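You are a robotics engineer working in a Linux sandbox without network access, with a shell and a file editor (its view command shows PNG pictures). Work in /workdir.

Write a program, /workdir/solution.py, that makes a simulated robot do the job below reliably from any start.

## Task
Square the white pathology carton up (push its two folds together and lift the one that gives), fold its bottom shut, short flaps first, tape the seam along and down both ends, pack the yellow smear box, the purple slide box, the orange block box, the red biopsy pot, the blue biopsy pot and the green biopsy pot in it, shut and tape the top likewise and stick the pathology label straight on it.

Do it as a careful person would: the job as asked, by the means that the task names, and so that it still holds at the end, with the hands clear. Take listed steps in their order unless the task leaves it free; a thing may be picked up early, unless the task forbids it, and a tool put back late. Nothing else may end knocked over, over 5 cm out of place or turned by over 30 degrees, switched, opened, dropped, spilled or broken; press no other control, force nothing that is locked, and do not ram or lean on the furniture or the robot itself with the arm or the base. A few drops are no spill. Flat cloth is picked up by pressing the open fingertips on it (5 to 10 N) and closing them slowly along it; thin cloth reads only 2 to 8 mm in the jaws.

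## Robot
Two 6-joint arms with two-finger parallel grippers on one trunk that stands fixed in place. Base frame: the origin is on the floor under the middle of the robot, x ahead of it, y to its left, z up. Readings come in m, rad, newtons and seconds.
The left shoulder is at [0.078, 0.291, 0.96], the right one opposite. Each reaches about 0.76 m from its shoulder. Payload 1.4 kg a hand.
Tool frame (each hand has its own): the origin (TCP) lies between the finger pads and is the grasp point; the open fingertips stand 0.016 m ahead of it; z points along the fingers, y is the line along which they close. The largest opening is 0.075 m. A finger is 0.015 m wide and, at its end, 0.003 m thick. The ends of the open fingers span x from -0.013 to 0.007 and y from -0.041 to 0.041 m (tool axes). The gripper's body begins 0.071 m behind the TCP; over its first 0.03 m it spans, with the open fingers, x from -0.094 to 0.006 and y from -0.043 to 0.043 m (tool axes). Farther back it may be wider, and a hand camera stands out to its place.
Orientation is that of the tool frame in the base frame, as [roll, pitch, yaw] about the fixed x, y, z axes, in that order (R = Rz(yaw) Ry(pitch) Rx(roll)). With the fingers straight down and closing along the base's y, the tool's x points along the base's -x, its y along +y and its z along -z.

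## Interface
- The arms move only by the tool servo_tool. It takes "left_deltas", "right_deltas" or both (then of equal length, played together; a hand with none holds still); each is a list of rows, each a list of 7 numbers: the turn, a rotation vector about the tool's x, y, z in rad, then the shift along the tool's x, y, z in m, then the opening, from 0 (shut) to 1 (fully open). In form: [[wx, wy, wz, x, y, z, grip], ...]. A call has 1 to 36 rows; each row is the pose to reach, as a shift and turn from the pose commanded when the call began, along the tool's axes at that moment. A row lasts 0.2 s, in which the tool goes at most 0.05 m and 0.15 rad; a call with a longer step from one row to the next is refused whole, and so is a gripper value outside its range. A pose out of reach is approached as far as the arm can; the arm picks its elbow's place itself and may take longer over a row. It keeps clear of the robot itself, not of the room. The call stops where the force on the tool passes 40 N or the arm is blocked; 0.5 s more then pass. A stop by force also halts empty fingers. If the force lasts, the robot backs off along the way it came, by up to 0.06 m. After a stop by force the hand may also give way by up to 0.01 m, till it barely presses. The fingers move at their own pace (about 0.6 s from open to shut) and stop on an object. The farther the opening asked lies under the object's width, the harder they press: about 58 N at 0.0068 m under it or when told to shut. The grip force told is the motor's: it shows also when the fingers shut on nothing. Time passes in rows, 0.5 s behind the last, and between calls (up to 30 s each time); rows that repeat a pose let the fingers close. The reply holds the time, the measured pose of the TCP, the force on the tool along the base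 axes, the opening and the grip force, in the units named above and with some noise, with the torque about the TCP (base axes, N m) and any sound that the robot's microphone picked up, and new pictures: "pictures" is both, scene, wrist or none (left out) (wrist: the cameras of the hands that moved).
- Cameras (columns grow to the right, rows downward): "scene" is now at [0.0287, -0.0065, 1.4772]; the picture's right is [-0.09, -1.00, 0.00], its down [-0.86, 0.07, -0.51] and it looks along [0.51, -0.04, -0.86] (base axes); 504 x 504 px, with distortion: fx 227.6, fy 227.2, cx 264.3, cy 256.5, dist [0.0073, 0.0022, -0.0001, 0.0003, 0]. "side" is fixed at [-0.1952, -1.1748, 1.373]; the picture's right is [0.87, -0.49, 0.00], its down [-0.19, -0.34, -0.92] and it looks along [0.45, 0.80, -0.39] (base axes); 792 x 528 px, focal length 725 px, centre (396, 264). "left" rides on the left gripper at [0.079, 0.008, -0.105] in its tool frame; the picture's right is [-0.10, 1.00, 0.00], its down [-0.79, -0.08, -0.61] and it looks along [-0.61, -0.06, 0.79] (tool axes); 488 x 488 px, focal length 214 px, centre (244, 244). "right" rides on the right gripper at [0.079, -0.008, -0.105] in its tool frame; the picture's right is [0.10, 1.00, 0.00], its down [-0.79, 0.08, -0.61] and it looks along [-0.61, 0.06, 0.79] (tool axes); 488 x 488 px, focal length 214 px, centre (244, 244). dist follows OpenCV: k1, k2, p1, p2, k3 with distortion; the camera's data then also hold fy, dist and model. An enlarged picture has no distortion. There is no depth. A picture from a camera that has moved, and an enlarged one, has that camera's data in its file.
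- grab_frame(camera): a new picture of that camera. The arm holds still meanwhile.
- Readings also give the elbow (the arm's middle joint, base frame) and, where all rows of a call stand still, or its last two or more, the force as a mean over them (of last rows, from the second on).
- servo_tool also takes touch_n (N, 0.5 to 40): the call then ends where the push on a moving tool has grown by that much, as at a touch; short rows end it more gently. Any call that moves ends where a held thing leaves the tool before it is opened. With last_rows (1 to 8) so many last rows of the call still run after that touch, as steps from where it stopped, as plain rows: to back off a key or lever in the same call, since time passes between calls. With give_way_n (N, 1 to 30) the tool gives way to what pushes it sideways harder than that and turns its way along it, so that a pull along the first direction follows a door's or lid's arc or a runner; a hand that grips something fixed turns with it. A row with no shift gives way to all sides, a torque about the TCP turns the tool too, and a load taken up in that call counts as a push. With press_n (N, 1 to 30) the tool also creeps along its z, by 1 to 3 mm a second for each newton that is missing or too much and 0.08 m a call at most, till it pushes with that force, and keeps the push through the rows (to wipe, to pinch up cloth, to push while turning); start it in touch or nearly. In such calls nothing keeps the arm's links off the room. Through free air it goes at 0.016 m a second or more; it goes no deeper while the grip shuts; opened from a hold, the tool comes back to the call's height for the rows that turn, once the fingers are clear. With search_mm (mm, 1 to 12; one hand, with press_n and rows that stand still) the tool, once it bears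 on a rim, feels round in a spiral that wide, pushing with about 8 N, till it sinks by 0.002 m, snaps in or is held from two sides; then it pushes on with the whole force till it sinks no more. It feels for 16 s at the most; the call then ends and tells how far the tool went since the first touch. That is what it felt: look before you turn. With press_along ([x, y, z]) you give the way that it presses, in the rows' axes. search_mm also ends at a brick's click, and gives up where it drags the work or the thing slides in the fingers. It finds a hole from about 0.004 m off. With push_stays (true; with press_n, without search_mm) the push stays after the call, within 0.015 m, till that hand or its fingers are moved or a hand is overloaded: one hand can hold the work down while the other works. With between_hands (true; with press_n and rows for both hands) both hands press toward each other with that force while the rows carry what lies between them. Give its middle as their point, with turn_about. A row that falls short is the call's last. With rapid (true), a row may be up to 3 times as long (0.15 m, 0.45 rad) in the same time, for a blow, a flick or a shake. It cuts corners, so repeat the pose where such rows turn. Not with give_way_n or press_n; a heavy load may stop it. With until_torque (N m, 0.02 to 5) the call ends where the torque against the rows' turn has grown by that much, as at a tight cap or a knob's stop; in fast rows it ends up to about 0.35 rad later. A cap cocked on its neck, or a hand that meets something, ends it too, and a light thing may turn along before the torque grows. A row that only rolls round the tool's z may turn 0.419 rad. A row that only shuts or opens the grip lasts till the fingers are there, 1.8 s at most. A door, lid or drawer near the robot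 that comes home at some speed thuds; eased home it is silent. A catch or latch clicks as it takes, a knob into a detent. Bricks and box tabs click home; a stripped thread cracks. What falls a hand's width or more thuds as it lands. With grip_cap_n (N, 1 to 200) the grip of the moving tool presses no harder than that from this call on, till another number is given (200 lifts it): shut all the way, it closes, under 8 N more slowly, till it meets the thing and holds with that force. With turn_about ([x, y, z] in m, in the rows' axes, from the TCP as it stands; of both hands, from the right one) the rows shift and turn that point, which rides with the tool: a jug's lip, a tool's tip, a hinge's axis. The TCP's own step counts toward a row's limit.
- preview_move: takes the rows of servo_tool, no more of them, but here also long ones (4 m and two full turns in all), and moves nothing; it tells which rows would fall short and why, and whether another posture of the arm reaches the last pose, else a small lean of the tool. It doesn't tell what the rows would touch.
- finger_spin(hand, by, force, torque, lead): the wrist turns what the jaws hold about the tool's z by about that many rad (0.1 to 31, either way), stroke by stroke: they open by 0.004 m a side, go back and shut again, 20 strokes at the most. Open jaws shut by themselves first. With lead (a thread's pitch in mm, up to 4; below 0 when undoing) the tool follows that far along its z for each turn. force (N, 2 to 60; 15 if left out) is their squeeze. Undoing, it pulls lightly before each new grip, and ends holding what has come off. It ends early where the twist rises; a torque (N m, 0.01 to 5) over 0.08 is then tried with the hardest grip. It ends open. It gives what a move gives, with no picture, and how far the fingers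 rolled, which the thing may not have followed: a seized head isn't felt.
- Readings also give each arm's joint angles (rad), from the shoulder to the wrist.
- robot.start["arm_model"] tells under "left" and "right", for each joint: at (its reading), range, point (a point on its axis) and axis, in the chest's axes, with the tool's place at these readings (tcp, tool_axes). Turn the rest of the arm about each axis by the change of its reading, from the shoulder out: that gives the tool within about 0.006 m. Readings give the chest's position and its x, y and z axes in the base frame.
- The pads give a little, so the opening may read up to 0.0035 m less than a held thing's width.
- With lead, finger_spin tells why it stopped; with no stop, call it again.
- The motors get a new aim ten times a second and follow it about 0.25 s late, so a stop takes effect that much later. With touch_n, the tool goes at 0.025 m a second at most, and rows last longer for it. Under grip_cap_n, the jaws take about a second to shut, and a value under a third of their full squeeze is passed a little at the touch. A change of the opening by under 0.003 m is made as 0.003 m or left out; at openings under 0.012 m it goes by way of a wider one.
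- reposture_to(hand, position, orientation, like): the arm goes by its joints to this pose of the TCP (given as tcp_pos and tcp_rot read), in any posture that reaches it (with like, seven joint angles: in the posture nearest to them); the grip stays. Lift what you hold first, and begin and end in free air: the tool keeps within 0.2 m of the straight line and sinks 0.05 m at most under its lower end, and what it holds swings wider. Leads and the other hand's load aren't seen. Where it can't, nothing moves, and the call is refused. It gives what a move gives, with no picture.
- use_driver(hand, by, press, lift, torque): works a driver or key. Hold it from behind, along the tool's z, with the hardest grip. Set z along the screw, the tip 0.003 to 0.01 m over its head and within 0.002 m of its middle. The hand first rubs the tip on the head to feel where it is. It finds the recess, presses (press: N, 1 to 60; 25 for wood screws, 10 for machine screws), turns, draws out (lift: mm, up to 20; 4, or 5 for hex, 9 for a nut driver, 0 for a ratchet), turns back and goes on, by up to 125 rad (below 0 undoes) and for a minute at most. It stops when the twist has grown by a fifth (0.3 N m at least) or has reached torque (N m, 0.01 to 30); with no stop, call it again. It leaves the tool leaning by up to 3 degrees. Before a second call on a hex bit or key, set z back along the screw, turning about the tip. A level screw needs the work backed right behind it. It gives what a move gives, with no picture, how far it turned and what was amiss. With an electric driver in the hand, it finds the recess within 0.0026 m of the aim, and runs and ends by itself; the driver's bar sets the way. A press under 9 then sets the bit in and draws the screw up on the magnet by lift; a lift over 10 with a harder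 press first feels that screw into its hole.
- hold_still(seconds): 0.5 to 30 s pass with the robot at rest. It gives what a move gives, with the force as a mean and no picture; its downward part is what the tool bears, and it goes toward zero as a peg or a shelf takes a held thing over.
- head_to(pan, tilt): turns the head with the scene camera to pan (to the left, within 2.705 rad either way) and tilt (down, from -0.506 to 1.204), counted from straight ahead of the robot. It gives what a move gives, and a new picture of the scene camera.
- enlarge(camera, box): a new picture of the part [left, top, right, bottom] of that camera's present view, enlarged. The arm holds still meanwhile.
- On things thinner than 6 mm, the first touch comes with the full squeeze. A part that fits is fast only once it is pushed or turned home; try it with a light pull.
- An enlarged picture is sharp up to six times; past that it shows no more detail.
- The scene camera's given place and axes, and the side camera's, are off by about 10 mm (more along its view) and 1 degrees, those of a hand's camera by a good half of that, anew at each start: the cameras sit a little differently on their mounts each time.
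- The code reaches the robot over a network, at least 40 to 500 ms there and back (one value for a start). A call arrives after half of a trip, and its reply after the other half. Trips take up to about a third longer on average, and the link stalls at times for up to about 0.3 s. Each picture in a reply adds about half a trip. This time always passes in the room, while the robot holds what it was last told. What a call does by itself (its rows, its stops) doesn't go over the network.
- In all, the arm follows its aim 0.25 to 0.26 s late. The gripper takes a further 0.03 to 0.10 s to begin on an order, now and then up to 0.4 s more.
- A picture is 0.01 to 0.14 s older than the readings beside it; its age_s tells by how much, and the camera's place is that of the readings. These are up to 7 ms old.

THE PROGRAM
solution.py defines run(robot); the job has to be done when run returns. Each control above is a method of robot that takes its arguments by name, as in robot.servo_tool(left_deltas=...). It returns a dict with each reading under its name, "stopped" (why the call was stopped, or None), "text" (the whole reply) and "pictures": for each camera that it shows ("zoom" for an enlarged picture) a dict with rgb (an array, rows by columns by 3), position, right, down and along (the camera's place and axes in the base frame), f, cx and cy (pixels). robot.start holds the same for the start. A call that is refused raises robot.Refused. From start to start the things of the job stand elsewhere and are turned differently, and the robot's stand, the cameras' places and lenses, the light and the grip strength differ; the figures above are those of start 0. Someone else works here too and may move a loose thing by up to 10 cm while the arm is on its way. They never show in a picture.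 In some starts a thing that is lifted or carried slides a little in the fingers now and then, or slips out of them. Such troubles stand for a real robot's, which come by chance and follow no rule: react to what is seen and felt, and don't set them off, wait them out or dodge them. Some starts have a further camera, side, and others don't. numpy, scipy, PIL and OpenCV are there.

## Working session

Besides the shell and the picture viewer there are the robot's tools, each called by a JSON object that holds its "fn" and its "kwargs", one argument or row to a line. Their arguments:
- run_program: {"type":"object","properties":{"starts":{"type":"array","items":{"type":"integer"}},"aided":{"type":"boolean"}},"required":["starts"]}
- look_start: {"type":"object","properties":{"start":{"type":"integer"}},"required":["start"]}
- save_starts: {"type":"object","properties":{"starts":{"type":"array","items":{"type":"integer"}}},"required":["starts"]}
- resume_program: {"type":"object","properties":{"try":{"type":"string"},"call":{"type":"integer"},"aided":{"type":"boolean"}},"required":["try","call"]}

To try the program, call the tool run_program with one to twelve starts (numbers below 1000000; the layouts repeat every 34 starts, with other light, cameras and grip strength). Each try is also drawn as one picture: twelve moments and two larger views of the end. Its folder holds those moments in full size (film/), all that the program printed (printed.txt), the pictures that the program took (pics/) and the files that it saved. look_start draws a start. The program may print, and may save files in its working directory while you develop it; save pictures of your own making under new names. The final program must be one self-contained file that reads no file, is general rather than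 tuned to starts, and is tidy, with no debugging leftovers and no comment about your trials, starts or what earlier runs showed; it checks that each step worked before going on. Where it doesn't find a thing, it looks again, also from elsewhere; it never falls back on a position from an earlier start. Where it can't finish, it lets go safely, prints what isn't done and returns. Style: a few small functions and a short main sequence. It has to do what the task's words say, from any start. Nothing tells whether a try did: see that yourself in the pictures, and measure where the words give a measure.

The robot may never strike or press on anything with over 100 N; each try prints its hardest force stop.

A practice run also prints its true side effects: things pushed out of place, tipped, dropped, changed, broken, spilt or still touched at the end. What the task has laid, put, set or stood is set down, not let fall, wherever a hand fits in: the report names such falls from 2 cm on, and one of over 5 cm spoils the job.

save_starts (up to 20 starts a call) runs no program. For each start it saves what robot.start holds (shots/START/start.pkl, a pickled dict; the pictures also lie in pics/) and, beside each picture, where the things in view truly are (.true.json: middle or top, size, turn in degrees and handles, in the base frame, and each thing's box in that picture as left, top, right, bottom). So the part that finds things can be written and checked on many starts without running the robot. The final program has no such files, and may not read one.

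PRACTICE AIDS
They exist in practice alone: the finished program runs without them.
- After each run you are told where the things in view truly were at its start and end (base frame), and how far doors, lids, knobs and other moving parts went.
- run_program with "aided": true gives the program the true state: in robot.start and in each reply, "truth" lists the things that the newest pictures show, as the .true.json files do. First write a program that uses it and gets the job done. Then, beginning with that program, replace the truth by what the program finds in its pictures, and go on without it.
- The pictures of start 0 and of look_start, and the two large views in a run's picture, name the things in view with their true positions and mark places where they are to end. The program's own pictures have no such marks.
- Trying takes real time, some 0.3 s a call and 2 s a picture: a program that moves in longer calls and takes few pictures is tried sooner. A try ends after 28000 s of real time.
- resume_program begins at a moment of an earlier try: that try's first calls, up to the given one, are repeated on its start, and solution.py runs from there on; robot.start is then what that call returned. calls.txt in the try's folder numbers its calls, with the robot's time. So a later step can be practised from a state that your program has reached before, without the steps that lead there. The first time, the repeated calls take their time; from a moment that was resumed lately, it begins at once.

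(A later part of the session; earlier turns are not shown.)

```bash
cd /workdir && sed -n 1,235p src/c_job.py
```

```text
# ---------------------------------------------------------------- the carton

TIP = np.array([-0.0035, 0, 0.016])
FOLDING, TAPING, LABELLING = Pose((0.425, 0), 20, 0), Pose((0.508, -0.016), 55, 0), Pose((0.49, 0), 20, 0)


def approach(bot, find, poses, close_up=lambda: None, known=None):
    """Bring hands to the poses (p, R, grip) that belong to a thing, and look again from there until it stays where it is."""
    thing, before = known or find(), None
    for _ in range(5):
        for h, pose in poses(thing).items():
            bot.travel(h, *pose[:3])
        if before is not None and thing.off(before) < 0.025:
            bot.settle(*poses(thing), tries=3)
            return thing
        before, thing = thing, close_up() or find()
    raise Trouble('a thing does not stay in its place')


def put_down(bot, h, p, R, grip):
    """Set what a hand holds down, with the tool at this pose, and let go of it."""
    arm = bot.arm[h]
    arm.tip = np.zeros(3)
    bot.travel(h, p + 0.035 * Z, R, speed=0.15)
    bot.settle(h)
    bot.go(h, p + 0.003 * Z, speed=0.05)
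    arm.drop()
    bot.move({h: [(p,), (p,), (p, R, grip), (p,), (p,), (p + 0.06 * Z,)]}, grip_cap_n=200)


def withdraw(bot):
    """Lift what is held, stop pressing, let go, put the held things back (but for the label) and bring the hands aside."""
    for h, arm in sorted(bot.arm.items(), key=lambda item: -item[1].weight):
        arm.restart()
        if not arm.holds(arm.span):
            arm.drop()
        if not len(arm.cargo):
            bot.go(h, grip=max(arm.grip, 0.3), rest=3, grip_cap_n=200)
        for step in [0.035 * Z] * 4 if arm.weight else [0.004 * Z - 0.02 * arm.R[:, 2]] * 3:
            with contextlib.suppress(NoWay):
                bot.go(h, arm.goal + step, speed=0.08, rest=0)
    bot.park()
    for h, arm in bot.arm.items():
        if arm.weight:
            put_down(bot, h, *arm.source, min(1, (arm.span + 0.025) / 0.075))
    bot.park()


def slide_flat(bot, scene):
    """Press on the flat carton with both hands and slide it to where they can get at its folds."""
    needs = np.vstack([patch(0.1, 0.16), grid([-0.03, 0.015], [0.198, -0.208], [0])])
    goal = scene.spot(Pose((0.42, 0), 5, TABLE), needs, 30, 16)

    def pressing(flat, share=0, z=None, force=0):
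        swing, z = np.clip(goal.angle - flat.angle, -45, 45), z or 0.05 + 0.15 * sind(scene.gape)
        start, line = (Pose(flat.top + t * (goal.top - flat.top), swing * (t - 0.5), TABLE) for t in (0, share))
        pitches = {s: np.interp(start.at(0, 0.1 * s, 0)[0], [0.3, 0.38, 0.52, 0.62], [3, 25, 25, 40]) for _, s in ENDS}
        return {h: (line.at(0, 0.1 * s, z), lean(line.U, -s * line.V, pitches[s], 20), 0, -force * Z) for h, s in ENDS}

    for _ in range(5):
        flat = scene.find_flat()
        if scene.gape > 20 or flat.off(goal) < 0.035 and np.diff(scene.lack(np.array([goal.values, flat.values]), needs)) < 0.006:
            return
        bot.use(TIP)
        flat = approach(bot, scene.find_flat, pressing, known=flat)
        beyond = 1 + 0.005 / flat.off(goal)
        bot.both([pressing(flat, 0, 0.009), pressing(flat, 0, 0.009, 6)], speed=0.04)
        bot.both([pressing(flat, share, 0.009, 6) for share in (0.3, 0.7, beyond)], speed=0.05)
        bot.both([pressing(flat, beyond, 0.009), pressing(flat, beyond)], speed=0.08)
        scene.expect_box(Pose(goal.top, flat.angle + np.clip(goal.angle - flat.angle, -45, 45), TABLE))


def swung(flat, a):
    """How far the right fold has moved when the carton is a degrees open."""
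    return 0.15 * ((1 - cosd(a)) * flat.V + sind(a) * Z)


def diagonal(a):
    return np.hypot(0.22 + 0.15 * cosd(a), 0.15 * sind(a))


def touch_folds(bot, scene, height):
    """Set the left fingertips on the table against one fold, and a right fingertip against the other, so high over the table."""
    left, right = bot.arm['left'], bot.arm['right']

    def at_folds(flat, z=0.05):
        frames = {tilt: turn(np.radians(tilt) * flat.U) @ lean(flat.U, flat.V, 20) for tilt in (-38, -32, -26, 16)}
        tilt = max((-38, -32, -26), key=lambda tilt: bot.leeway('left', [(flat.at(0, 0.197, 0.003), frames[tilt])], 0, ['carton']) - tilt / 2500)
        return {'left': (flat.at(0, 0.197, z + 0.003), frames[tilt], 0), 'right': (flat.at(0, -0.198, z) + swung(flat, scene.gape), frames[16], 1)}

    left.tip, right.tip = np.array([0.002, -0.003, 0.016]), np.array([0.002, -0.0375, 0.016])
    flat = approach(bot, scene.find_flat, at_folds)
    bot.both([at_folds(flat, 0.02)])
    bot.settle()
    bot.move({h: [pose, (None, None, None, -3 * Z)] for h, pose in at_folds(flat, 0).items()}, speed=0.03)
    pl, pr = np.r_[left.goal[:2], left.at[2]], np.r_[right.goal[:2], right.at[2] + height]
    for inward in (0.001, 0.005, 0.01, 0.016):
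        bot.go('right', pr + inward * flat.V, push=NO_PUSH, speed=0.02)
        for _ in range(2):
            if abs(right.at[2] - pr[2]) > 0.001:
                bot.settle('right', within=0, tries=1)
    bot.go('left', pl - 0.012 * flat.V, speed=0.015)
    bot.move({'left': [(None, None, None, -4 * flat.V - 2 * Z)], 'right': [(None, None, None, 4 * flat.V)]}, speed=0.03)
    dev('say', 'touch', np.linalg.norm(right.at - left.at), right.at[2] - pr[2], left.at[2], pr[2], np.degrees(np.arcsin(left.R[:, 2] @ flat.V)), flat.values, scene.gape)
    return flat


def lift_fold(bot, flat, gape, most):
    """Push the two folds together and lift the right one, with less force as the carton gives. Tells where that fold lay."""
    left, right = bot.arm['left'], bot.arm['right']
    start, excess = right.at - swung(flat, gape), np.linalg.norm(right.at - left.at) - diagonal(gape)
    most = min(most, 0.15 / right.softness(flat.V))
    steps = [(gape + min(0.7 * force, 11), force) for force in np.linspace(8, most, 6)] + [(a, most) for a in (16, 22, 29, 37, 46, 55) if a > gape + 12]

    def gives(a, force):
        p = start + swung(flat, a) - 0.012 * Z * np.clip(a / 45 - 0.2, 0, 1)
        push = force * unit(np.r_[right.at[:2], p[2]] - left.at)
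        bot.move({'left': [(None, None, None, push * [1, 1, 0] - 3 * Z)], 'right': [(p, None, None, -push)]}, speed=0.04)
        slip = diagonal(a) + excess - np.linalg.norm(right.at - left.at) - 0.0007 * (force - 4)
        dev('gape', a, force, slip, right.at - start)
        return -0.02 < slip < 0.018

    if abs(excess) < 0.016 and all(gives(a, min(force, 5.6 / sind(a))) for a, force in steps):
        return start
    bot.move({'left': [(None, None, None, -2 * flat.V - 2 * Z)], 'right': [(None, None, None, 2 * flat.V)]})
    bot.move({'left': [(left.at, None, None, NO_PUSH)], 'right': [(start + swung(flat, gape + 4), None, None, flat.V)]}, speed=0.06)
    bot.move({'left': [(left.goal + 0.01 * flat.V,)], 'right': [(right.goal - 0.02 * flat.V, None, None, NO_PUSH)]}, speed=0.06)
    raise Trouble('the carton does not open')


def square_up(bot, scene):
    """Open the carton and fold it past square, as it springs back."""
    def fold(a, along, down):
        return start + swung(flat, a) - 0.012 * Z, None, None, along * flat.V - down * Z

    slide_flat(bot, scene)
    height, force = ((0.0075, 22), (0.006, 26), (0.009, 26))[bot.tries % 3]
    flat = touch_folds(bot, scene, height)
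    start = lift_fold(bot, flat, scene.gape, force)
    angles = [a for a in range(60, 96, 5) if a > scene.gape + 10]
    bot.move({'left': [(None, None, None, -2 * flat.V - 3 * Z)], 'right': [fold(a, max(2, 10 - a / 10), (a - 47) / 6) for a in angles]}, speed=0.06)
    bot.go('right', *fold(98, 0.5, 10))
    dev('square')
    bot.move({'left': [(None, None, None, NO_PUSH), (bot.arm['left'].goal + 0.03 * flat.V + 0.04 * Z,)]})
    scene.expect_box(flat.moved(0, 0.075).raised(LYING))
    try:
        bot.park('left')
        bot.move({'right': [fold(a, 0, 10) for a in range(100, 121, 5)]}, speed=0.06)
        bot.move({'right': [fold(a, 0, 8) for a in range(125, 141, 5)]}, speed=0.06, rest=30)
        dev('overfolded')
        bot.move({'right': [fold(a, 0, 2) for a in range(140, 84, -5)]}, speed=0.08)
        bot.move({'right': [(fold(a, 0, 0)[0] + way, None, None, NO_PUSH) for a, way in ((85, 0.005 * Z), (75, 0.012 * Z), (85, 0.05 * (Z - flat.V)))]}, speed=0.05)
        bot.park()
        dev('left')
        scene.find_box()
        if abs(scene.skew) > 12:
            raise Trouble('the carton springs back')
    except Trouble:
        scene.gape = 70
        scene.expect_box(flat)
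        raise


def overturn(bot, scene, move, goal):
    """Make a move that is to leave the carton at the goal with its open end showing, and see which way up it is then."""
    before = scene.box, scene.flaps
    try:
        move()
    except Trouble as trouble:
        dev('retry', trouble)
        withdraw(bot)
    scene.expect_box(goal)
    bot.park()
    if not scene.shows_box(goal, np.zeros(4)):
        scene.shows_box(*before)
        raise Trouble('the carton has not turned over')


def stand_up(bot, scene, rim):
    """Pinch the upper flap at the lying carton's near end, and stand the carton with that end up."""
    box = scene.spot(FOLDING.raised(rim), swing=15)

    def way(tube, side, pitch, skew):
        def across(U, pitch):
            return frame(sind(pitch) * U - cosd(pitch) * Z, side * np.cross(Z, U))

        def tilted(a, up):
            tall = rim - TABLE + 0.068
            return box.at(0.153 * cosd(a) - tall * sind(a) - 0.0765, 0, TABLE - rim + tall * cosd(a) + 0.153 * sind(a) + up), across(box.U, 25 + 0.25 * a)

        R = across(tube.U, pitch)
        p = tube.at(-0.0505, 0, 0) - 0.056 * R[:, 2]
        low, inward = p - 0.044 * cosd(pitch) * Z, 0.4 * side * max(-side * p[1], 0) * np.array([0, 1, 0])
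        poses = [(low - 0.05 * tube.U, R), (low, R), (p, R), (p + 0.11 * Z + inward, R), tilted(20, 0.03), tilted(20, -0.002)]
        return [(p, R @ turn([0, np.radians(skew), 0])) for p, R in poses + [tilted(a, -0.005) for a in (15, 8, 0)]]

    def carry():
        holds = [(h, side, pitch, skew) for skew in (0, 20, -20) for pitch in (55, 42, 68) for h, side in ENDS[::-1]]
        merits = [min(0.008, bot.leeway(h, way(scene.box, *hold), 1, ['carton'])) - k / 5000 for k, (h, *hold) in enumerate(holds)]
        h, *hold = holds[np.argmax(merits)]
        dev('stand', h, hold, max(merits))
        arm = bot.arm[h]
        poses = way(approach(bot, scene.find_box, lambda tube: {h: (*way(tube, *hold)[0], 1)}, known=scene.box), *hold)
        bot.move({h: poses[1:3]}, speed=0.06)
        bot.go(h, grip=0, rest=7, grip_cap_n=20)
        bot.move({h: poses[3:5]}, speed=0.12)
        dev('carried')
        bot.move({h: poses[5:6]}, speed=0.04)
        bot.go(h, grip=0.4, rest=2, grip_cap_n=200)
        bot.move({h: poses[6:]}, speed=0.06)
        bot.go(h, arm.goal - 0.06 * arm.R[:, 2], grip=0.6)

    bot.use(np.zeros(3))
    scene.find_box()
    overturn(bot, scene, carry, box)


def on_flap(hinge, inward, R, a, force, grip=0, radius=0.057):
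    """The fingertip's waypoint for pressing a flap to a degrees from upright."""
    along, out = sind(a) * inward + cosd(a) * Z, sind(a) * Z - cosd(a) * inward
    gap = 0.002 + 0.0095 * abs(R[:, 0] @ out) + 0.003 * abs(R[:, 1] @ out)
    return hinge + radius * along + gap * out, R, grip, -force * out


def plough(bot, scene, h, side):
    """Push a short flap in, with the other hand behind the carton."""
    other = HANDS[h == 'left']

    def ready(box):
        n = -side * box.V
        R = lean(-n, box.U, 53, 15) if other == 'left' else lean(-n, box.U, 35, 20) @ yawed(180)
        return {other: (box.at(0, -0.149 * side, -0.04), R, 1),
                h: (box.at(0.012, 0.1865 * side, 0.035), lean(n, box.U, 2.5 * side - 7.5, 25), 0)}
```

```bash
cd /workdir && sed -n 235,460p src/c_job.py
```

```text
                h: (box.at(0.012, 0.1865 * side, 0.035), lean(n, box.U, 2.5 * side - 7.5, 25), 0)}

    bot.use(TIP)
    box = approach(bot, scene.find_box, ready)
    U, n, R = box.U, -side * box.V, bot.arm[h].R
    hinge, stop = box.at(0.012, 0.1115 * side, 0), box.at(0, -0.119 * side, -0.04)
    bot.go(other, stop, speed=0.1)
    bot.settle()
    way = [(hinge - 0.045 * n + 0.033 * Z,), (hinge - 0.015 * n + 0.033 * Z, R, 0, 2.5 * n - 3 * Z), (hinge + 0.02 * n + 0.033 * Z,)]
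    way += [on_flap(hinge, n, R, 60, 4.5)] + [on_flap(hinge, n, lean(n, U, 0, 20), a, 4.5) for a in (75, 90)]
    bot.move({h: way, other: [(stop, None, 1, -f * n) for f in (0, 2, 2, 1.5, 0.5, 0)]}, speed=0.04)
    dev('ploughed')
    bot.move({h: [on_flap(hinge, n, lean(n, U, 0, 20), a, 0) for a in (70, 50)] + [(hinge + 0.11 * Z - 0.03 * n, lean(n, U, 20, 30))],
              other: [(stop,), (stop,), (stop + 0.04 * n + 0.03 * Z,)]}, speed=0.1)
    scene.expect_flap(LEFT if side > 0 else RIGHT, 45)


def fold_short_flaps(bot, scene):
    """Plough each short flap in, then fold both far past square, as they spring back."""
    def pressed(box, a, force, up=0):
        pitch = np.interp(a, [110, 135, 160], [38, 32, 19])
        return {h: on_flap(box.at(0.012, 0.1115 * s, up), -s * box.V, lean(-s * box.V, box.U, pitch, 17), a, force, radius=0.06) for h, s in ENDS}

    shift_box(bot, scene, FOLDING, 0.05, 15)
    for (h, side), flap in zip(ENDS[::-1], (RIGHT, LEFT)):
        if scene.flaps[flap] < 25:
            plough(bot, scene, h, side)
    bot.use(TIP)
    box = approach(bot, scene.find_box, lambda box: pressed(box, 30, 0, 0.03))
    bot.both([pressed(box, 45, 0), pressed(box, 70, 4)] + [pressed(box, a, a / 24) for a in (90, 105, 120, 135)], speed=0.05, rest=2)
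    dev('overfolded')
    bot.both([pressed(box, a, 0) for a in (110, 90, 75)] + [pressed(box, 75, 0, 0.085)], speed=0.1)
    for flap in (LEFT, RIGHT):
        scene.expect_flap(flap, 85)
    bot.park()
    scene.find_box(LEFT, RIGHT)
    if min(scene.flaps[[LEFT, RIGHT]]) < 65:
        raise Trouble('the short flaps do not stay down')


def pinched(box, side, a, back=0, down=0):
    """The left hand's waypoint for holding a long flap by its left end, folded to a degrees."""
    along = cosd(a) * Z - side * sind(a) * box.U
    R = turn(np.radians(10) * (a / 84) ** 3 * box.U) @ frame(-cosd(20) * box.V - sind(20) * along, -along)
    return box.at(0.0765 * side, 0.086, 0) + 0.045 * along - back * R[:, 2], R, None, -down * Z


def pinch(bot, scene, h, pose):
    """Close a hand's fingertips on a flap; pose gives the waypoint for a carton and a distance back along the fingers."""
    bot.arm[h].tip = TIP
    box = approach(bot, scene.find_box, lambda box: {h: (*pose(box, 0.06)[:2], 0.5)})
    bot.move({h: [pose(box, 0)]}, speed=0.08)
    bot.go(h, grip=0, rest=6, grip_cap_n=30)
    return box


def let_go(bot, h):
    arm = bot.arm[h]
    bot.go(h, grip=0.4, rest=3, grip_cap_n=200)
    bot.go(h, arm.goal - 0.06 * arm.R[:, 2])


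def shift_box(bot, scene, place, within=0.025, swing=0):
    """Slide the carton to a place by a long flap, in as many pinches as the hands need for it."""
    def held(box, end, side, pitch, back=0):
        a = max(scene.flaps[FAR if side > 0 else NEAR], 0)
        along, out = cosd(a) * Z - side * sind(a) * box.U, end * box.V
        R = frame(-cosd(pitch) * out - sind(pitch) * along, sind(pitch) * out - cosd(pitch) * along)
        return box.at(0.0765 * side, 0.045 * end, 0) + 0.048 * along - back * R[:, 2], R

    def path(box):
        return [Pose(values, values[2], box.top[2]) for values in np.linspace(box.values, goal.values, 7)]

    def merit(h, *hold):
        poses = [held(scene.box, *hold, 0.06)] + [held(box, *hold) for box in path(scene.box)]
        count = next((k for k, pose in enumerate(poses) if bot.leeway(h, [pose], 0.5, ['carton']) < 0.002), len(poses))
        return count - 1 if count < len(poses) or bot.arm[h].reaches(held(goal, *hold, 0.06)) else count - 1.5

    goal = scene.spot(place.raised(scene.box.top[2]), swing=swing)
    bot.use(TIP)
    for _ in range(5):
        if scene.find_box().off(goal) < within:
            return
        bot.park()
        ways = [(h, end, side * end, pitch) for pitch in (48, 33, 65, 85) for side in (1, -1) for h, end in ENDS]
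        count, _, (h, *hold) = max((merit(*way), -k, way) for k, way in enumerate(ways))
        dev('way', count, h, hold)
        if count < 2:
            break
        stops = path(pinch(bot, scene, h, lambda box, back: held(box, *hold, back)))[1:int(count)]
        bot.move({h: [held(box, *hold) for box in stops]}, speed=0.06, spin=0.35)
        scene.expect_box(stops[-1], 0, scene.flaps)
        let_go(bot, h)
    raise Trouble('the carton cannot be slid to its place')


def fold_long_flap(bot, scene, side):
    """Fold a long flap with a pinch; for the first, the right fingers keep the short flaps out of its way."""
    flap = FAR if side > 0 else NEAR
    start, first = max(scene.flaps[flap], 0), max(scene.flaps[[FAR, NEAR]]) < 20
    bot.park('right')
    box = pinch(bot, scene, 'left', lambda box, back: pinched(box, side, start, back))
    if first:
        bot.arm['right'].tip = TIP
        bot.travel('right', box.at(-0.012 * side, 0, 0.1), lean(box.U, box.V, 36), 1)
        bot.go('right', box.at(-0.012 * side, 0, 0.035))
        bot.settle('right')
        bot.go('right', box.at(-0.012 * side, 0, -0.018), speed=0.05)
    with contextlib.suppress(Stopped):
        bot.move({'left': [pinched(box, side, a, 0, 4) for a in np.linspace(start, 45, 4)[1:]]}, speed=0.05, spin=0.4)
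    if first:
        bot.move({'right': [(box.at(-0.015, 0, 0.1),), (box.at(-0.06, -0.06, 0.13),)]})
    with contextlib.suppress(Stopped):
        bot.move({'left': [pinched(box, side, a, 0, 6) for a in (60, 72, 84)]}, spin=0.4, rest=40)
    dev('84')
    bot.move({'left': [pinched(box, side, a) for a in (65, 45)]}, spin=0.4)
    let_go(bot, 'left')
    scene.expect_flap(flap, 43)


def fold_long_flaps(bot, scene):
    shift_box(bot, scene, TAPING)
    for side, flap in ((1, FAR), (-1, NEAR)):
        if scene.flaps[flap] < 35:
            fold_long_flap(bot, scene, side)
    bot.park()
    scene.find_box(FAR, NEAR)
    if min(scene.flaps[[FAR, NEAR]]) < 35:
        raise Trouble('the long flaps do not stay down')


def hold_shut(bot, scene):
    """Press both long flaps shut with the open left fingers, one on each."""
    arm = bot.arm['left']

    def over(box, z, grip=1, force=0, share=1):
        middle = 0.038 * (sind(scene.flaps[NEAR]) - sind(scene.flaps[FAR]))
        return box.at(share * middle, 0.06, z), lean(-box.V, box.U, 38), grip, -force * Z

    arm.tip = TIP
    for _ in range(3):
        box = approach(bot, lambda: scene.find_box(FAR, NEAR), lambda box: {'left': over(box, 0.08)})
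        bot.move({'left': [over(box, 0.066)]}, speed=0.04)
        bot.settle('left', within=0.001)
        bot.move({'left': [over(box, 0.04), over(box, 0.025, 0.9, 6, 0.5), over(box, 0.01, 0.7, 18, 0)]}, speed=0.04, rest=3)
        scene.expect_box(box, 0, [90] * 4)
        dev('held')
        box = scene.find_box(FAR, NEAR)
        if min(scene.flaps[[FAR, NEAR]]) > 75:
            return box
        bot.move({'left': [(None, None, None, NO_PUSH), (arm.goal + 0.1 * Z,)]}, speed=0.06)
        scene.expect_box(box, 0, [43, 88] * 2)
    raise Trouble('the long flaps do not shut')


def clasped(p, angle, share=0, gap=0, force=5):
    """Waypoints for a finger pad of each hand on the carton's two ends; share is how far the hands have turned for carrying it."""
    U, V, _ = yawed(angle).T
    pitches, tilt = 15 + (1 - share) * np.array([25, 42]), 25 + 7 * share
    return {h: (p + s * (0.113 + gap) * V, frame(cosd(tilt) * (sind(a) * U - cosd(a) * Z) - s * sind(tilt) * V, -cosd(a) * U - sind(a) * Z),
                1, -s * force * V) for (h, s), a in zip(ENDS, pitches)}


def clasp(bot, scene):
    """Take the shut carton between the hands by the near top corners of its ends. Gives the middle between them."""
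    bot.park()
    for h, s in ENDS:
        bot.arm[h].tip = np.array([-0.003, s * 0.0375, 0.016])
    box = approach(bot, scene.find_box, lambda box: clasped(box.at(-0.075, 0, -0.002), box.angle, 0, 0.018))
    grip = box.moved(-0.061, 0, -0.015)
    bot.both([clasped(grip.top, box.angle, 0, 0.012, 0)], speed=0.06)
    bot.settle()
    carry_clasped(bot, [clasped(grip.top, box.angle, 0, -0.003, 0), clasped(grip.top, box.angle)], 0.03)
    dev('squeezed')
    return grip


def carry_clasped(bot, steps, speed=0.05):
    bot.both(steps, speed=speed)
    dev('say', 'clasp', np.linalg.norm(bot.arm['left'].at - bot.arm['right'].at))
    if np.linalg.norm(bot.arm['left'].at - bot.arm['right'].at) < 0.2:
        raise Trouble('the carton is not between the hands')


def unclasp(bot, p, angle, share):
    bot.both([clasped(p + up * Z, angle, share * part, gap, 0) for up, part, gap in ((0, 1, 0), (0, 1, 0.02), (0.05, 0.5, 0.03))], speed=0.08)


def tip_over(bot, scene):
    """Lift the carton by its near side, and let it down on its far side."""
    tube = scene.spot(Pose((0.4865, 0), 8, LYING), patch(0.15, 0.113))
    edge = tube.moved(-0.1265, 0).raised(TABLE)

    def corner(a):
        return edge.at(0.213 * sind(a - 40), 0, 0.213 * cosd(a - 40))

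    def carry():
        grip = clasp(bot, scene)
        lift = [clasped(np.r_[(grip.top + (corner(54) - grip.top) * t)[:2], corner(min(54 * t, 40))[2] + 0.012],
                        grip.angle + (edge.angle - grip.angle) * t, t) for t in np.linspace(0, 1, 7)[1:]]
        carry_clasped(bot, lift[:2])
        carry_clasped(bot, lift[2:])
        dev('hanging')
        bot.both([clasped(corner(a), edge.angle, 1) for a in range(54, 91, 9)], speed=0.05)
        dev('tipped')
        unclasp(bot, corner(90), edge.angle, 1)

    overturn(bot, scene, carry, tube)


def turn_box(bot, scene):
    """Slide the shut carton round to where the right hand can lay the label along it."""
    box = scene.spot(LABELLING.raised(UPRIGHT))
    grip, goal = clasp(bot, scene), box.moved(-0.061, 0, -0.015)
    carry_clasped(bot, [clasped(np.r_[values[:2], goal.top[2]], values[2]) for values in np.linspace(grip.values, goal.values, 6)[1:]])
    dev('turned')
    unclasp(bot, goal.top, goal.angle, 0)
    scene.expect_box(box, 0, [90] * 4)
    bot.park()
    if scene.find_box().off(box) > 0.06:
        raise Trouble('the carton is not turned for the label')
```

```bash
cd /workdir && cat src/d_tape.py src/y_job.py src/z_main.py
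```

```text
# ---------------------------------------------------------------- the tape

GRIPPED = np.diag([1., -1, -1])
TAPING_HOLD = 0.05, GRIPPED
ROLLER = np.array([0.2345, -0.034, 0])


def gun_shape(place, axes):
    """Spheres that cover the tape gun, for a tool that is at place on its handle with these axes."""
    roll = [((0.126 + 0.04 * cosd(a), 0.025 + 0.04 * sind(a), z) for z in (-0.015, 0.015)) for a in range(0, 360, 45)]
    shape = beads(((-0.05, 0, 0), (0.07, 0, 0), 0.015), ((0.2345, -0.034, -0.016), (0.2345, -0.034, 0.016), 0.013),
                  ((0.07, 0, -0.023), (0.23, -0.03, -0.023), 0.006), *[(*ends, 0.014) for ends in roll])
    return np.column_stack([(shape[:, :3] - [place, 0, 0]) @ axes, shape[:, 3]])


def on_handle(gun, place, axes, up=0):
    """The right hand's pose on the handle of the lying gun."""
    return gun.at(place, 0, up), gun.axes @ axes


def handle_leeway(bot, place, axes, *guns):
    return bot.leeway('right', [on_handle(gun, place, axes, up) for gun in guns for up in (0, 0.05)], 0.9, GUN)


def carrying(bot, *guns):
    """The hold (place, axes) from behind the handle with which the hand best reaches the gun at these poses."""
    holds = {pitch: (0.03, lean(*np.eye(3)[:2], pitch)) for pitch in (0, 15, -15, 30, -30, 42)}
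    return holds[max(holds, key=lambda pitch: handle_leeway(bot, *holds[pitch], *guns) - abs(pitch) / 4000)]


def take_gun(bot, scene, hold):
    """Lift the gun by its handle; hold gives the hold for the gun's pose."""
    arm = bot.arm['right']
    arm.tip = np.zeros(3)
    for _ in range(3):
        gun = approach(bot, scene.find_gun, lambda gun: {'right': (*on_handle(gun, *hold(gun), 0.05), 0.9)},
                       lambda: scene.close_up('right', gun_wire, scene.gun))
        scene.hold = place, axes = hold(gun)
        bot.go('right', *on_handle(gun, place, axes), speed=0.06)
        bot.settle('right')
        bot.go('right', grip=0, rest=4, grip_cap_n=200)
        if arm.holds(0.022):
            arm.take(4.1, np.array([0.117 - place, 0.01, 0]) @ axes, gun_shape(place, axes))
            bot.go('right', *on_handle(gun, place, axes, 0.035), speed=0.08)
            if arm.holds(0.022):
                for name in GUN:
                    del bot.things[name]
                return
        arm.drop()
        bot.move({'right': [(None, None, 0.9), (None,), on_handle(gun, place, axes, 0.06)]})
    raise Trouble('the tape gun does not stay in the hand')


def lay_gun(bot, scene, gun):
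    put_down(bot, 'right', *on_handle(gun, *scene.hold), 0.8)
    scene.expect_gun(gun)


def gun_rest(bot, scene):
    """A free place where the hand can lay the gun down and take it the other way round."""
    arm = bot.arm['right']
    radius, facing, roll = grid(np.arange(0.24, 0.45, 0.02), np.arange(-90, 50, 3), [-104, -90, -76, 76, 90, 104]).T
    places = np.column_stack([arm.chain.points[0, :2] + radius[:, None] * np.column_stack([cosd(facing), sind(facing)]), facing + roll])
    points = np.vstack([patch(0.06, 0.055) + [0.13, 0.025, 0], patch(0.04, 0.025) + [0.21, -0.025, 0], patch(0.06, 0.025)]) + (TABLE + 0.025) * Z
    work = [scene.spot(pose).block(0.085, 0.125, 0, 1) for pose in (FOLDING, TAPING)]
    room = scene.room(poses_spread(places, points), np.arange(len(points)) < 81, [scene.box.block(0.08, 0.115, -1, 1), bot.things['feeder'], *work])
    cost = 10 * (0.045 - room).clip(0) + 0.2 * np.linalg.norm(places[:, :2] - scene.home.top[:2], axis=1)
    with arm.bare():
        for values in places[cost.argsort()[:400]]:
            gun = Pose(values, values[2], TABLE + 0.029)
            if all(handle_leeway(bot, *hold, gun) > 0.003 for hold in (TAPING_HOLD, scene.hold)):
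                dev('rest', gun.values, room[(places == values).all(1)][0])
                return gun
    raise Trouble('there is no room to turn the tape gun')


def turn_gun(bot, scene):
    """Lay the gun so that the hand can take it the other way round, which the wrist needs for taping."""
    take_gun(bot, scene, lambda gun: carrying(bot, gun))
    scene.home = scene.home if scene.rest else scene.gun
    scene.rest = gun_rest(bot, scene)
    lay_gun(bot, scene, scene.rest)


def fetch_gun(bot, scene):
    def hold(gun):
        if handle_leeway(bot, *TAPING_HOLD, gun) < -0.012:
            raise Unseen('the tape gun does not lie ready')
        return TAPING_HOLD

    try:
        take_gun(bot, scene, hold)
    except Unseen:
        turn_gun(bot, scene)
        take_gun(bot, scene, hold)


def return_gun(bot, scene):
    """Put the gun back where it lay when it was first taken."""
    for _ in range(3):
        take_gun(bot, scene, lambda gun: carrying(bot, gun, scene.home))
        lay_gun(bot, scene, scene.home)
        bot.park()
        if scene.find_gun().off(scene.home) < 0.045:
            return
    raise Trouble('the tape gun is not back in its place')


def roll_along(bot, stops, into, force, drag=NO_PUSH):
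    """Roll the tape on along a face through the stops (p, R), at the depth that is felt."""
    arm = bot.arm['right']
    for p, R in stops:
        bot.go('right', p + into * ((arm.goal - p) @ into), R, push=force * into + drag, speed=0.04, rest=0)
        arm.learn(into)
        dev('roll', arm.at - p)
        if abs((arm.goal - p) @ into) > 0.035:
            raise Trouble('the roller has lost the carton')


def tape_up(bot, box, gun):
    """Roll the tape up the right end, and bring the roller round the edge without pressing on it."""
    arm, V = bot.arm['right'], box.V
    bot.go('right', box.at(0, -0.155, -0.047), gun(-25), speed=0.1)
    bot.settle('right', tries=3)
    bot.go('right', box.at(0, -0.128, -0.05), speed=0.04)
    roll_along(bot, [(box.at(0, -0.125, z), gun(-25)) for z in (-0.05, -0.04, -0.03, -0.02, -0.01)], V, 7)
    p = arm.goal
    bot.move({'right': [(p + 0.01 * Z, None, None, 4 * V), (p + 0.02 * Z, None, None, V), (p + 0.034 * Z + 0.004 * V, None, None, NO_PUSH)]}, speed=0.03)
    bot.settle('right', within=0.006)
    bot.go('right', p + 0.034 * Z + 0.024 * V, speed=0.03)
    bot.settle('right', within=0.006)


def tape_along(bot, box, gun):
    """Roll the tape along the seam; half way the left fingers make room, and hold the carton down beside it."""
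    askew = box.moved(0, 0, 0, -18)
    roll_along(bot, [(box.at(0, -0.098, 0.014), gun(-25))], -Z, 3)
    roll_along(bot, [(box.at(0, v, 0.014), gun(-25)) for v in (-0.096, -0.08, -0.06, -0.04, -0.02)], -Z, 8)
    bot.move({'left': [(None, None, None, NO_PUSH), (bot.arm['left'].goal + 0.025 * Z,),
                       (box.at(0.063, 0.05, 0.03), lean(-askew.V, askew.U, 56, -45), 0), (box.at(0.063, 0.05, 0.015),)]}, speed=0.08)
    bot.settle('left')
    bot.move({'left': [(box.at(0.063, 0.05, 0.003),), (None, None, None, -18 * Z)]}, speed=0.04)
    dev('beside')
    roll_along(bot, [(box.at(0, v, 0.014), gun(tilt)) for v, tilt in ((0, -20), (0.02, -10), (0.04, 0), (0.06, 15), (0.08, 28), (0.098, 38))], -Z, 8)


def tape_down(bot, box, gun):
    """Bring the roller round the far edge, roll the tape down the left end, and tilt the gun until its blade cuts."""
    arm, V = bot.arm['right'], box.V
    p = arm.goal
    steep = max(tilt for tilt in (46, 50, 54, 58) if tilt == 46 or arm.reaches((box.at(0, 0.11, -0.065), gun(tilt)), (box.at(0, 0.13, -0.02), gun(tilt))))
    dev('say', 'steep', steep)
    bot.move({'right': [(p + 0.008 * V, None, None, -3 * Z), (p + 0.02 * V, None, None, NO_PUSH)]}, speed=0.03)
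    for beyond in (0.035, 0.047, 0.059):
        bot.go('right', p + beyond * V - 0.006 * Z, gun(46), push=NO_PUSH, speed=0.03)
        bot.track([{'right': (p + beyond * V - 0.032 * Z, gun(steep), None, NO_PUSH)}], speed=0.03, within=0.003, most=3)
        dev('roll', arm.at - arm.goal)
        if arm.at[2] < p[2] - 0.02:
            break
    down = (arm.goal - box.top)[2]
    bot.go('left', push=4 * V - 18 * Z)
    roll_along(bot, [(box.at(0, 0.125, down), gun(steep))], -V, 2, -1.5 * Z)
    roll_along(bot, [(box.at(0, 0.125, down - z), gun(steep)) for z in (0, 0.01, 0.02, 0.03, 0.04)], -V, 6, -1.5 * Z)
    dev('rolled')
    for tilt in (48, 40, 32, 24):
        bot.go('right', R=gun(tilt), push=-4 * V, spin=0.3)
        dev('cut', tilt)
        if bot.heard('snap'):
            break
    bot.move({'right': [(None, None, None, NO_PUSH), (arm.goal + 0.02 * V, gun(42)), (arm.goal + 0.02 * V + 0.1 * Z, gun(20))]}, speed=0.08)


def tape(bot, scene):
    """Hold the long flaps shut, and run one strip up the right end, along the seam and down the left end."""
    def gun(tilt):
        return turn(np.radians(np.interp(tilt, [38, 55], [0, 7])) * box.V) @ np.column_stack([-Z, -box.V, -box.U]) @ yawed(tilt) @ lie.T

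    left, right = bot.arm['left'], bot.arm['right']
    shift_box(bot, scene, TAPING, 0.04)
    bot.park('right')
    box = hold_shut(bot, scene)
    fetch_gun(bot, scene)
    right.tip, lie = GRIPPED @ (ROLLER - [TAPING_HOLD[0], 0, 0]), GRIPPED
    bot.travel('right', box.at(-0.1, -0.17, -0.01), gun(-25), speed=0.18)
    middle, lie = scene.sight_gun(*TAPING_HOLD)
    right.tip, lie = middle + lie @ ROLLER, GRIPPED @ turn(turn_of(GRIPPED @ lie) / 2)
    dev('roller')
    for part in (tape_up, tape_along, tape_down):
        part(bot, box, gun)
    dev('taped')
    bot.move({'left': [(None, None, None, NO_PUSH), (left.goal + 0.04 * (Z + box.U),)]})
    bot.park('left')
    lay_gun(bot, scene, scene.rest)
    bot.park()
    if not scene.shows_tape():
        raise Trouble('the seam is not taped')


# ---------------------------------------------------------------- the job

def survey(bot, scene):
    bot.park()
    scene.calibrate()
    scene.survey()


def calibrate(bot, scene, h):
    scene.calibrate_hand(h)


TRIES = 6
CONTENTS = [(pack, name) for name in ITEMS]
JOB = {'finding the things': [(survey,), (calibrate, 'left'), (calibrate, 'right')],
       'squaring the carton up': [(square_up,), (stand_up, UPTURNED)],
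       'shutting and taping the bottom': [(fold_short_flaps,), (turn_gun,), (fold_long_flaps,), (tape,)],
       'packing': [(tip_over,), (stand_up, UPRIGHT), *CONTENTS[:4], (swap_ends,), (shift_box, FOLDING.moved(0, 0, 0, -8)), *CONTENTS[4:]],
       'shutting and taping the top': [(fold_short_flaps,), (fold_long_flaps,), (tape,), (return_gun,)],
       'labelling': [(turn_box,), (stick_label,), (rub_label,)]}


def persist(bot, scene, step, *details):
    """Do a step; when it does not work, withdraw and begin it again."""
    for attempt in range(TRIES):
        bot.tries = attempt
        try:
            return step(bot, scene, *details)
        except Trouble as trouble:
            dev('retry', trouble)
            with contextlib.suppress(Trouble):
                withdraw(bot)
            if attempt == TRIES - 1:
                raise


def run(robot):
    bot = Bot(robot)
    scene = Scene(bot)
    for k, steps in enumerate(JOB.values()):
        try:
            for step in steps:
                persist(bot, scene, *step)
        except Trouble as trouble:
            print(f'Stopped: {trouble}. Not done:', ', '.join(list(JOB)[k:]))
            return
    print('Done.')


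NAMES = 'survey calL calR square stand shorts gunturn longs tape tipover stand2 yellow purple orange red swap shift blue green shorts2 longs2 tape2 gunback turn stick rub'.split()
STEPS = [(name, lambda bot, scene, step=step: persist(bot, scene, *step)) for name, step in zip(NAMES, sum(JOB.values(), []))]
```

```bash
cd /workdir && sed -n 1,290p src/b_scene.py
```

```text
# ---------------------------------------------------------------- the things

NO_PANELS = np.zeros((0, 4, 3))
FAR, LEFT, NEAR, RIGHT = range(4)
GUN = {'roll': (0.128, 0.026, 0.052, 0.052, 0.03), 'nose': (0.2, -0.024, 0.048, 0.024, 0.03), 'handle': (0.005, 0, 0.07, 0.011, 0.015)}
TAPE_HUE = 30
UPTURNED, UPRIGHT, LYING = TABLE + 0.177, TABLE + 0.1025, TABLE + 0.153
ITEMS = {'yellow smear box': (50, (0.08, 0.04, 0.022)), 'purple slide box': (270, (0.082, 0.034, 0.03)),
         'orange block box': (23, (0.062, 0.046, 0.034)), 'red biopsy pot': (0, (0.042, 0.042, 0.042)),
         'blue biopsy pot': (218, (0.042, 0.042, 0.042)), 'green biopsy pot': (138, (0.042, 0.042, 0.042))}


class Pose:
    """A place with level axes U and V, turned by angle."""

    def __init__(self, centre, angle, height):
        self.top, self.angle = np.r_[centre[:2], height], angle
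        self.axes = yawed(angle)
        self.U, self.V, _ = self.axes.T

    @property
    def values(self):
        return np.r_[self.top[:2], self.angle]

    def at(self, u, v, z):
        return self.top + self.axes @ (u, v, z)

    def moved(self, u, v, z=0, angle=0):
        return Pose(self.at(u, v, 0), self.angle + angle, self.top[2] + z)

    def raised(self, height):
        return Pose(self.top, self.angle, height)

    def off(self, other):
        return np.linalg.norm(self.top - other.top) + 0.002 * abs(wrap(self.angle - other.angle))

    def block(self, u, v, low, high):
        return self.at(0, 0, (low + high) / 2), self.axes, np.array([u, v, (high - low) / 2])

    def spread(self, points):
        return self.top + np.asarray(points) @ self.axes.T


def grid(*lines):
    return np.stack(np.meshgrid(*lines), -1).reshape(-1, len(lines))


def patch(u, v, z=0):
    return grid(np.linspace(-u, u, 9), np.linspace(-v, v, 9), [z])


STANDING = patch(0.0765, 0.1115)


def poses_spread(places, points):
    """The points as they lie for each of many places (x, y, angle)."""
    return places[:, None] * [1, 1, 0] + points @ turn(np.radians(-places[:, 2:]) * Z)


def placed(values, height, segments, panels=NO_PANELS):
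    pose = Pose(values, values[2], height)
    return pose.spread(segments), pose.spread(panels)


def cuboid(top, height):
    return np.array([top] + [[a, b, b - height * Z, a - height * Z] for a, b in outline(top)])


def flat_wire(values):
    """The upper flaps of the flat carton, which may gape by an angle: U runs from its bottom flaps to its top flaps, V along its walls."""
    raised = 0.15 * np.array([0, 1 - cosd(values[3]), sind(values[3])])
    flaps = [np.array([(0.054 * s, v, 0.0125), (0.1265 * s, v, 0.0125), (0.1265 * s, w, z), (0.054 * s, w, z)]) + np.outer([1, 1, w < 0, w < 0], raised)
             for s in (-1, 1) for v, w, z in ((0.038, 0.183, 0.0075), (0.032, -0.183, 0.0125))]
    return placed(values, TABLE, np.vstack([outline(flap)[:3] for flap in flaps]))


def finger_wire():
    """The open fingers' outline as their own camera sees it, in the tool's axes."""
    inner = [(-0.04, 0.0388, -0.0245), (-0.0108, 0.0388, 0.016), (0.005, 0.0388, 0.016)]
    outer = [(0.005, 0.0409, 0.016), (0.006, 0.045, -0.0115), (0.006, 0.0525, -0.03)]
    finger = np.vstack([outline(inner)[:2], outline(outer)[:2]])
    return np.vstack([finger, finger * [1, -1, 1]]), NO_PANELS


def carton_wire(values, height):
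    """The squared carton, from its rim's middle (its upper wall's when it lies, open end to the robot), skew and four flap angles."""
    skew, flaps = values[3], values[4:]
    rim = rectangle((0, 0, 0), 0.0765 * np.array([cosd(skew), sind(skew), 0]), (0, 0.1115, 0))[[1, 2, 3, 0]]
    drop = (0.177 if height == LYING else height - TABLE) * Z
    panels = []
    for a, b, angle in zip(rim, np.roll(rim, -1, 0), flaps):
        run = unit(b - a)
        out = 0.076 * (cosd(angle) * Z + sind(angle) * np.cross(Z, run))
        panels += [[a + 0.003 * run, a + 0.003 * run + out, b - 0.003 * run + out, b - 0.003 * run], [a, a - drop, b - drop, b]]
    panels = np.array(panels)
    if height == LYING:
        panels = (panels - rim[:2].mean(0) + 0.0505 * Z) @ turn([0, np.pi / 2, 0]) + 0.0765 * (cosd(skew) - 1) * Z
    return placed(values, height, outline(*panels), panels)


def item_wire(values, size):
    top = rectangle((0, 0, 0), (size[0] / 2, 0, 0), (0, size[1] / 2, 0))
    if size[0] == size[1]:
        rings = [circle(-z * Z, r, count=16) for z, r in ((0, 0.021), (0.011, 0.021), (0.042, 0.0195))]
        inside = [rectangle(-0.021 * Z, 0.0205 * yawed(a)[0], 0.021 * Z) for a in (0, 45, 90, 135)]
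        return placed(values * [1, 1, 0], TABLE + 0.004 + size[2], outline(*rings), inside)
    return placed(values, TABLE + 0.004 + size[2], outline(*cuboid(top, size[2])), cuboid(top, size[2]))


def gun_wire(values):
    """The tape gun, from the middle of its handle: U points to the roller, and the roll is on the side of V."""
    rings = [circle(np.array([0.128, 0.026, 0.028]), r) for r in (0.054, 0.037)] + [circle(np.array([0.235, -0.034, 0.028]), 0.012, count=8)]
    return placed(values, TABLE + 0.029, outline(rectangle((0.007, 0, 0.013), (0.0645, 0, 0), (0, 0.0105, 0)), *rings))


def held_gun_wire():
    """The tape gun from any side, in its own axes: the roll, its hub, the handle and the tape that runs to the roller."""
    roll, handle = circle(np.array([0.128, 0.026, 0]), 0.055, count=20), rectangle((0.007, 0, 0), (0.0645, 0, 0), (0, 0.0105, 0))
    sides = np.array([[a - z * Z, b - z * Z, b + z * Z, a + z * Z] for ring, z in ((roll, 0.024), (handle, 0.014)) for a, b in outline(ring)])
    tape = rectangle((0.18, -0.037, 0), (0.05, -0.009, 0), 0.024 * Z)
    hub = circle(np.array([0.128, 0.026, 0.025]), 0.037)
    return np.vstack([outline(roll - 0.024 * Z, roll + 0.024 * Z, hub, *sides[-4:]), outline(tape)[::2]]), sides


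def label_wire(values):
    """The label, whose free end points against U, and its feeder."""
    label, feeder = rectangle((0, 0, 0), (0.057, 0, 0), (0, 0.038, 0)), cuboid(rectangle((0.029, 0, -0.0015), (0.054, 0, 0), (0, 0.0585, 0)), 0.072)
    sides = outline(*feeder[1:]).reshape(4, 4, 2, 3)[:, 1:3].reshape(-1, 2, 3)
    return placed(values, TABLE + 0.075, np.vstack([outline(label), outline(feeder[0])[:3], sides]), np.vstack([[label], feeder]))


def hued(rgb, hue, within=14, least=0.42):
    h, s, v = np.moveaxis(cv2.cvtColor(rgb.reshape(1, -1, 3) / 255, cv2.COLOR_RGB2HSV).reshape(rgb.shape), -1, 0)
    return (np.abs(wrap(h - hue)) < within) & (s > least) & (v > 0.18)


def pale(rgb):
    """Pixels of the carton's colour."""
    return (rgb.min(-1) > 0.84 * rgb.max(-1)) & (rgb[..., 0] > 0.94 * rgb[..., 1]) & (rgb.max(-1) > 95)


class Scene:
    """What the head camera shows, and where the things were last seen."""
    CELL = 0.004
    GRID = np.stack(np.meshgrid(np.arange(0.1, 1.0, CELL), np.arange(-0.85, 0.85, CELL), [0], indexing='ij'), -1)[:, :, 0]

    def __init__(self, bot):
        self.bot = bot
        self.mounts, self.gains = ({camera: np.full(size, value) for camera in ('scene', *HANDS)} for size, value in ((6, 0.0), (3, 1.0)))
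        self.box = self.gun = self.label = self.rest = self.hold = None
        self.items, self.gape = {}, 0

    def view(self, picture, camera='scene', carrier=BASE):
        blind = np.vstack([np.column_stack(arm.body(arm.q)) + [0, 0, 0, 0.004 if h == camera else 0.01] for h, arm in self.bot.arm.items()])
        return View(dict(picture, rgb=picture['rgb'] * self.gains[camera]), self.mounts[camera], blind, carrier)

    def hand_view(self, h):
        arm = self.bot.arm[h]
        view = self.view(self.bot.call('grab_frame', camera=h)['pictures'][h], h, arm.reading)
        view.place(self.mounts[h], (arm.pos, arm.rot))
        return view

    def look(self, point, size, pan=None):
        """An enlarged picture of so many metres round a point."""
        way = np.asarray(point) - [0, 0, 1.48]
        tilt = min(1.2, np.arctan2(-way[2], np.hypot(*way[:2]) - 0.03))
        whole = self.view(self.bot.call('head_to', pan=float(np.radians(bearing(way)) if pan is None else pan), tilt=float(tilt))['pictures']['scene'])
        half = min(size / 2 / whole.pixel_size(point), len(whole.rgb) / 2 - 1)
        middle = np.clip(whole.project(np.array(point)), half, len(whole.rgb) - half)
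        box = np.r_[middle - half, middle + half].astype(int).tolist()
        return self.view(self.bot.call('enlarge', camera='scene', box=box)['pictures']['zoom'])

    def plan(self, view, z):
        """The picture as seen from above, for things of this height."""
        return view.sample(view.rgb, view.project(self.GRID + z * Z), cv2.BORDER_CONSTANT)

    def cells(self, points):
        return np.round((points[..., :2] - self.GRID[0, 0, :2]) / self.CELL).astype(np.int32)

    def depth(self, mask):
        """How deep each cell lies in the mask."""
        inner, outer = (cv2.distanceTransform(m.astype(np.uint8), cv2.DIST_L2, 5) for m in (mask > 0, mask == 0))
        return self.CELL * (inner - outer)

    def room(self, points, firm, avoid):
        """How far the points keep from what stands on the table and from the blocks to avoid; the firm ones also from its edge."""
        i, j = np.moveaxis(np.clip(self.cells(points), 0, np.array(self.free.shape) - 1), -1, 0)
        gaps = [self.free[i, j], self.inside[i, j] + np.where(firm, 0.035, 1), *(distance(points, block) for block in avoid)]
        return np.min(gaps, axis=(0, -1))

    def lack(self, places, points):
        """For places (x, y, angle) of a thing that covers these points of the table, how much room is wanting."""
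        gun = [self.bot.things[name] for name in GUN if name in self.bot.things]
        firm = (np.abs(points[:, 1]) < 0.5 * points[:, 1].max()) | (np.abs(points[:, 0]) < 0.04)
        return (0.035 - self.room(poses_spread(places, points + (TABLE + 0.025) * Z), firm, gun)).clip(0)

    def spot(self, wanted, points=STANDING, swing=0, weight=8):
        """The pose next to the wanted one that has room for a thing."""
        line = np.arange(-0.15, 0.151, 0.01)
        offsets = grid(line, line, np.arange(-swing, swing + 1, 5))
        cost = 12 * ((offsets * [1.3, 1, 0.0025]) ** 2).sum(1) + weight * self.lack(wanted.values + offsets, points)
        values = wanted.values + offsets[cost.argmin()]
        return Pose(values, values[2], wanted.top[2])

    def calibrate(self):
        """Find how the head camera sits on its mount from the outline of the robot's own platform, and its colour cast."""
        views = [self.look([0.1, y, 0.85], 0.9, pan) for y, pan in ((0.25, 1.3), (-0.25, -1.3), (0, 0))]

        def platform(mount):
            for view in views:
                view.place(mount)
            return outline(rectangle((0.0426, 0, 0.854), (0.1216, 0, 0), (0, 0.4354, 0))), NO_PANELS

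        self.mounts['scene'], seen, found = fit(platform, np.zeros(6), [0.02] * 3 + [0.03] * 3, views, (24, 16, 10, 6, 3, 3))
        if found.sum() < 0.5 * seen.sum():
            raise Trouble('the head camera cannot be calibrated')
        middle = self.plan(views[-1], TABLE)[70:150, 100:320]
        self.gains['scene'] = np.array([137, 168, 157]) / np.median(middle[hued(middle, 145, 45, 0.09)], 0)

    def lookouts(self, h, flat):
        """Tool poses of all kinds from which a hand's camera sees the flat carton."""
        arm, chance, postures = self.bot.arm[h], np.random.default_rng(0), []
        for yaw, pitch, tilt, far in chance.uniform((-110, -15, -55, 0.24), (110, 75, 55, 0.36), (500, 4)):
            R = lean(*yawed(yaw).T[:2], pitch, tilt)
            eye = flat.top - far * R @ [-0.5, 0, 0.86]
            q = arm.chain.solve(eye - R @ [0.079, 0, -0.105], R) if eye[2] > TABLE + 0.15 else None
            if q is not None and arm.chain.slack(q) > 0.1 and self.bot.clearance(h, q, 1) > 0.04:
                postures.append(q)
        chosen = postures[:1]
        while len(chosen) < 14:
            chosen.append(max(postures, key=lambda q: np.linalg.norm((chosen - q) * [2, 2, 2, 1.4, 1.4, 1], axis=1).min()))
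        return [arm.chain.pose(q) for q in sorted(chosen, key=lambda q: q[5])]

    def calibrate_hand(self, h):
        """Find the offsets of an arm's joints and base from its camera's pictures of the flat carton and of its own fingers."""
        arm, flat, shots = self.bot.arm[h], self.box, []
        for p, R in self.lookouts(h, flat):
            with contextlib.suppress(NoWay):
                self.bot.travel(h, p, R, 1)
                self.bot.go(h, rest=0)
                shots.append((self.hand_view(h), arm.q))
        self.bot.park()
        bare, values = copy.copy(shots[0][0]), np.zeros(12)
        bare.blind = beads()

        def fingers(shift):
            bare.place(np.r_[shift, values[9:]])
            return finger_wire()

        def carton(values):
            for view, q in shots:
                p, R = arm.told.pose(q + values[:6])
                view.place(np.r_[shift, values[9:]], (p + values[6:9], R))
            return flat_wire(np.r_[flat.values, 0])

        for _ in range(2):
            shift = fit(fingers, np.zeros(3), [0.005] * 3, [bare], (16, 10, 6, 4, 3))[0]
            values, seen, found = fit(carton, np.zeros(12), [0.012] * 3 + [0.04] * 3 + [0.01, 0.01, 0.004] + [0.008] * 3,
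                                      [view for view, _ in shots], (24, 24, 16, 10, 6, 4, 3))
        dev('hand', h, shots, shift, values, found.sum() / seen.sum())
        if self.find_flat().off(flat) > 0.006 or found.sum() < 0.45 * seen.sum():
            raise Trouble(f'the {h} arm cannot be calibrated')
        arm.correct(values[:6], values[6:9])
        self.mounts[h] = np.r_[shift, values[9:]]
        white = np.median([view.sample(view.rgb, view.project(flat.spread(patch(0.06, 0.1)))) for view, _ in shots], (0, 1))
        self.gains[h] = self.gains[h] * white.mean() / white

    def patches(self, mask, size):
        """The middles of the patches on the table that fill a square of this size best."""
        fill = cv2.blur((mask & self.table).astype(np.float32), (round(size / self.CELL) | 1,) * 2)
        fill = cv2.GaussianBlur(fill, (0, 0), 1.5)
        for _ in range(3):
            middle = self.GRID.reshape(-1, 3)[fill.argmax()]
            if fill.max() > 0.15:
                yield middle[:2]
            fill[np.linalg.norm(self.GRID - middle, axis=-1) < size + 0.03] = 0

    def close_up(self, h, wire, pose):
        """A thing's pose as this arm has it, from the hand's own camera; None if it is not there."""
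        view = self.hand_view(h)

        def raised(values):
            return [part + values[3] * Z for part in wire(values[:3])]

        fits = [fit(raised, view.search(raised, np.r_[pose.values, up], 0.016, 3), [0.008, 0.008, 3, 0.008], [view], (9, 6, 4, 3)) for up in (-0.008, 0, 0.008)]
        values, seen, found = max(fits, key=lambda result: 2 * result[2].sum() - result[1].sum())
        dev('fit', 'close', view, raised, values, seen, found)
        if found.sum() > 0.72 * (seen.sum() + 4) and abs(values[3]) < 0.022:
```

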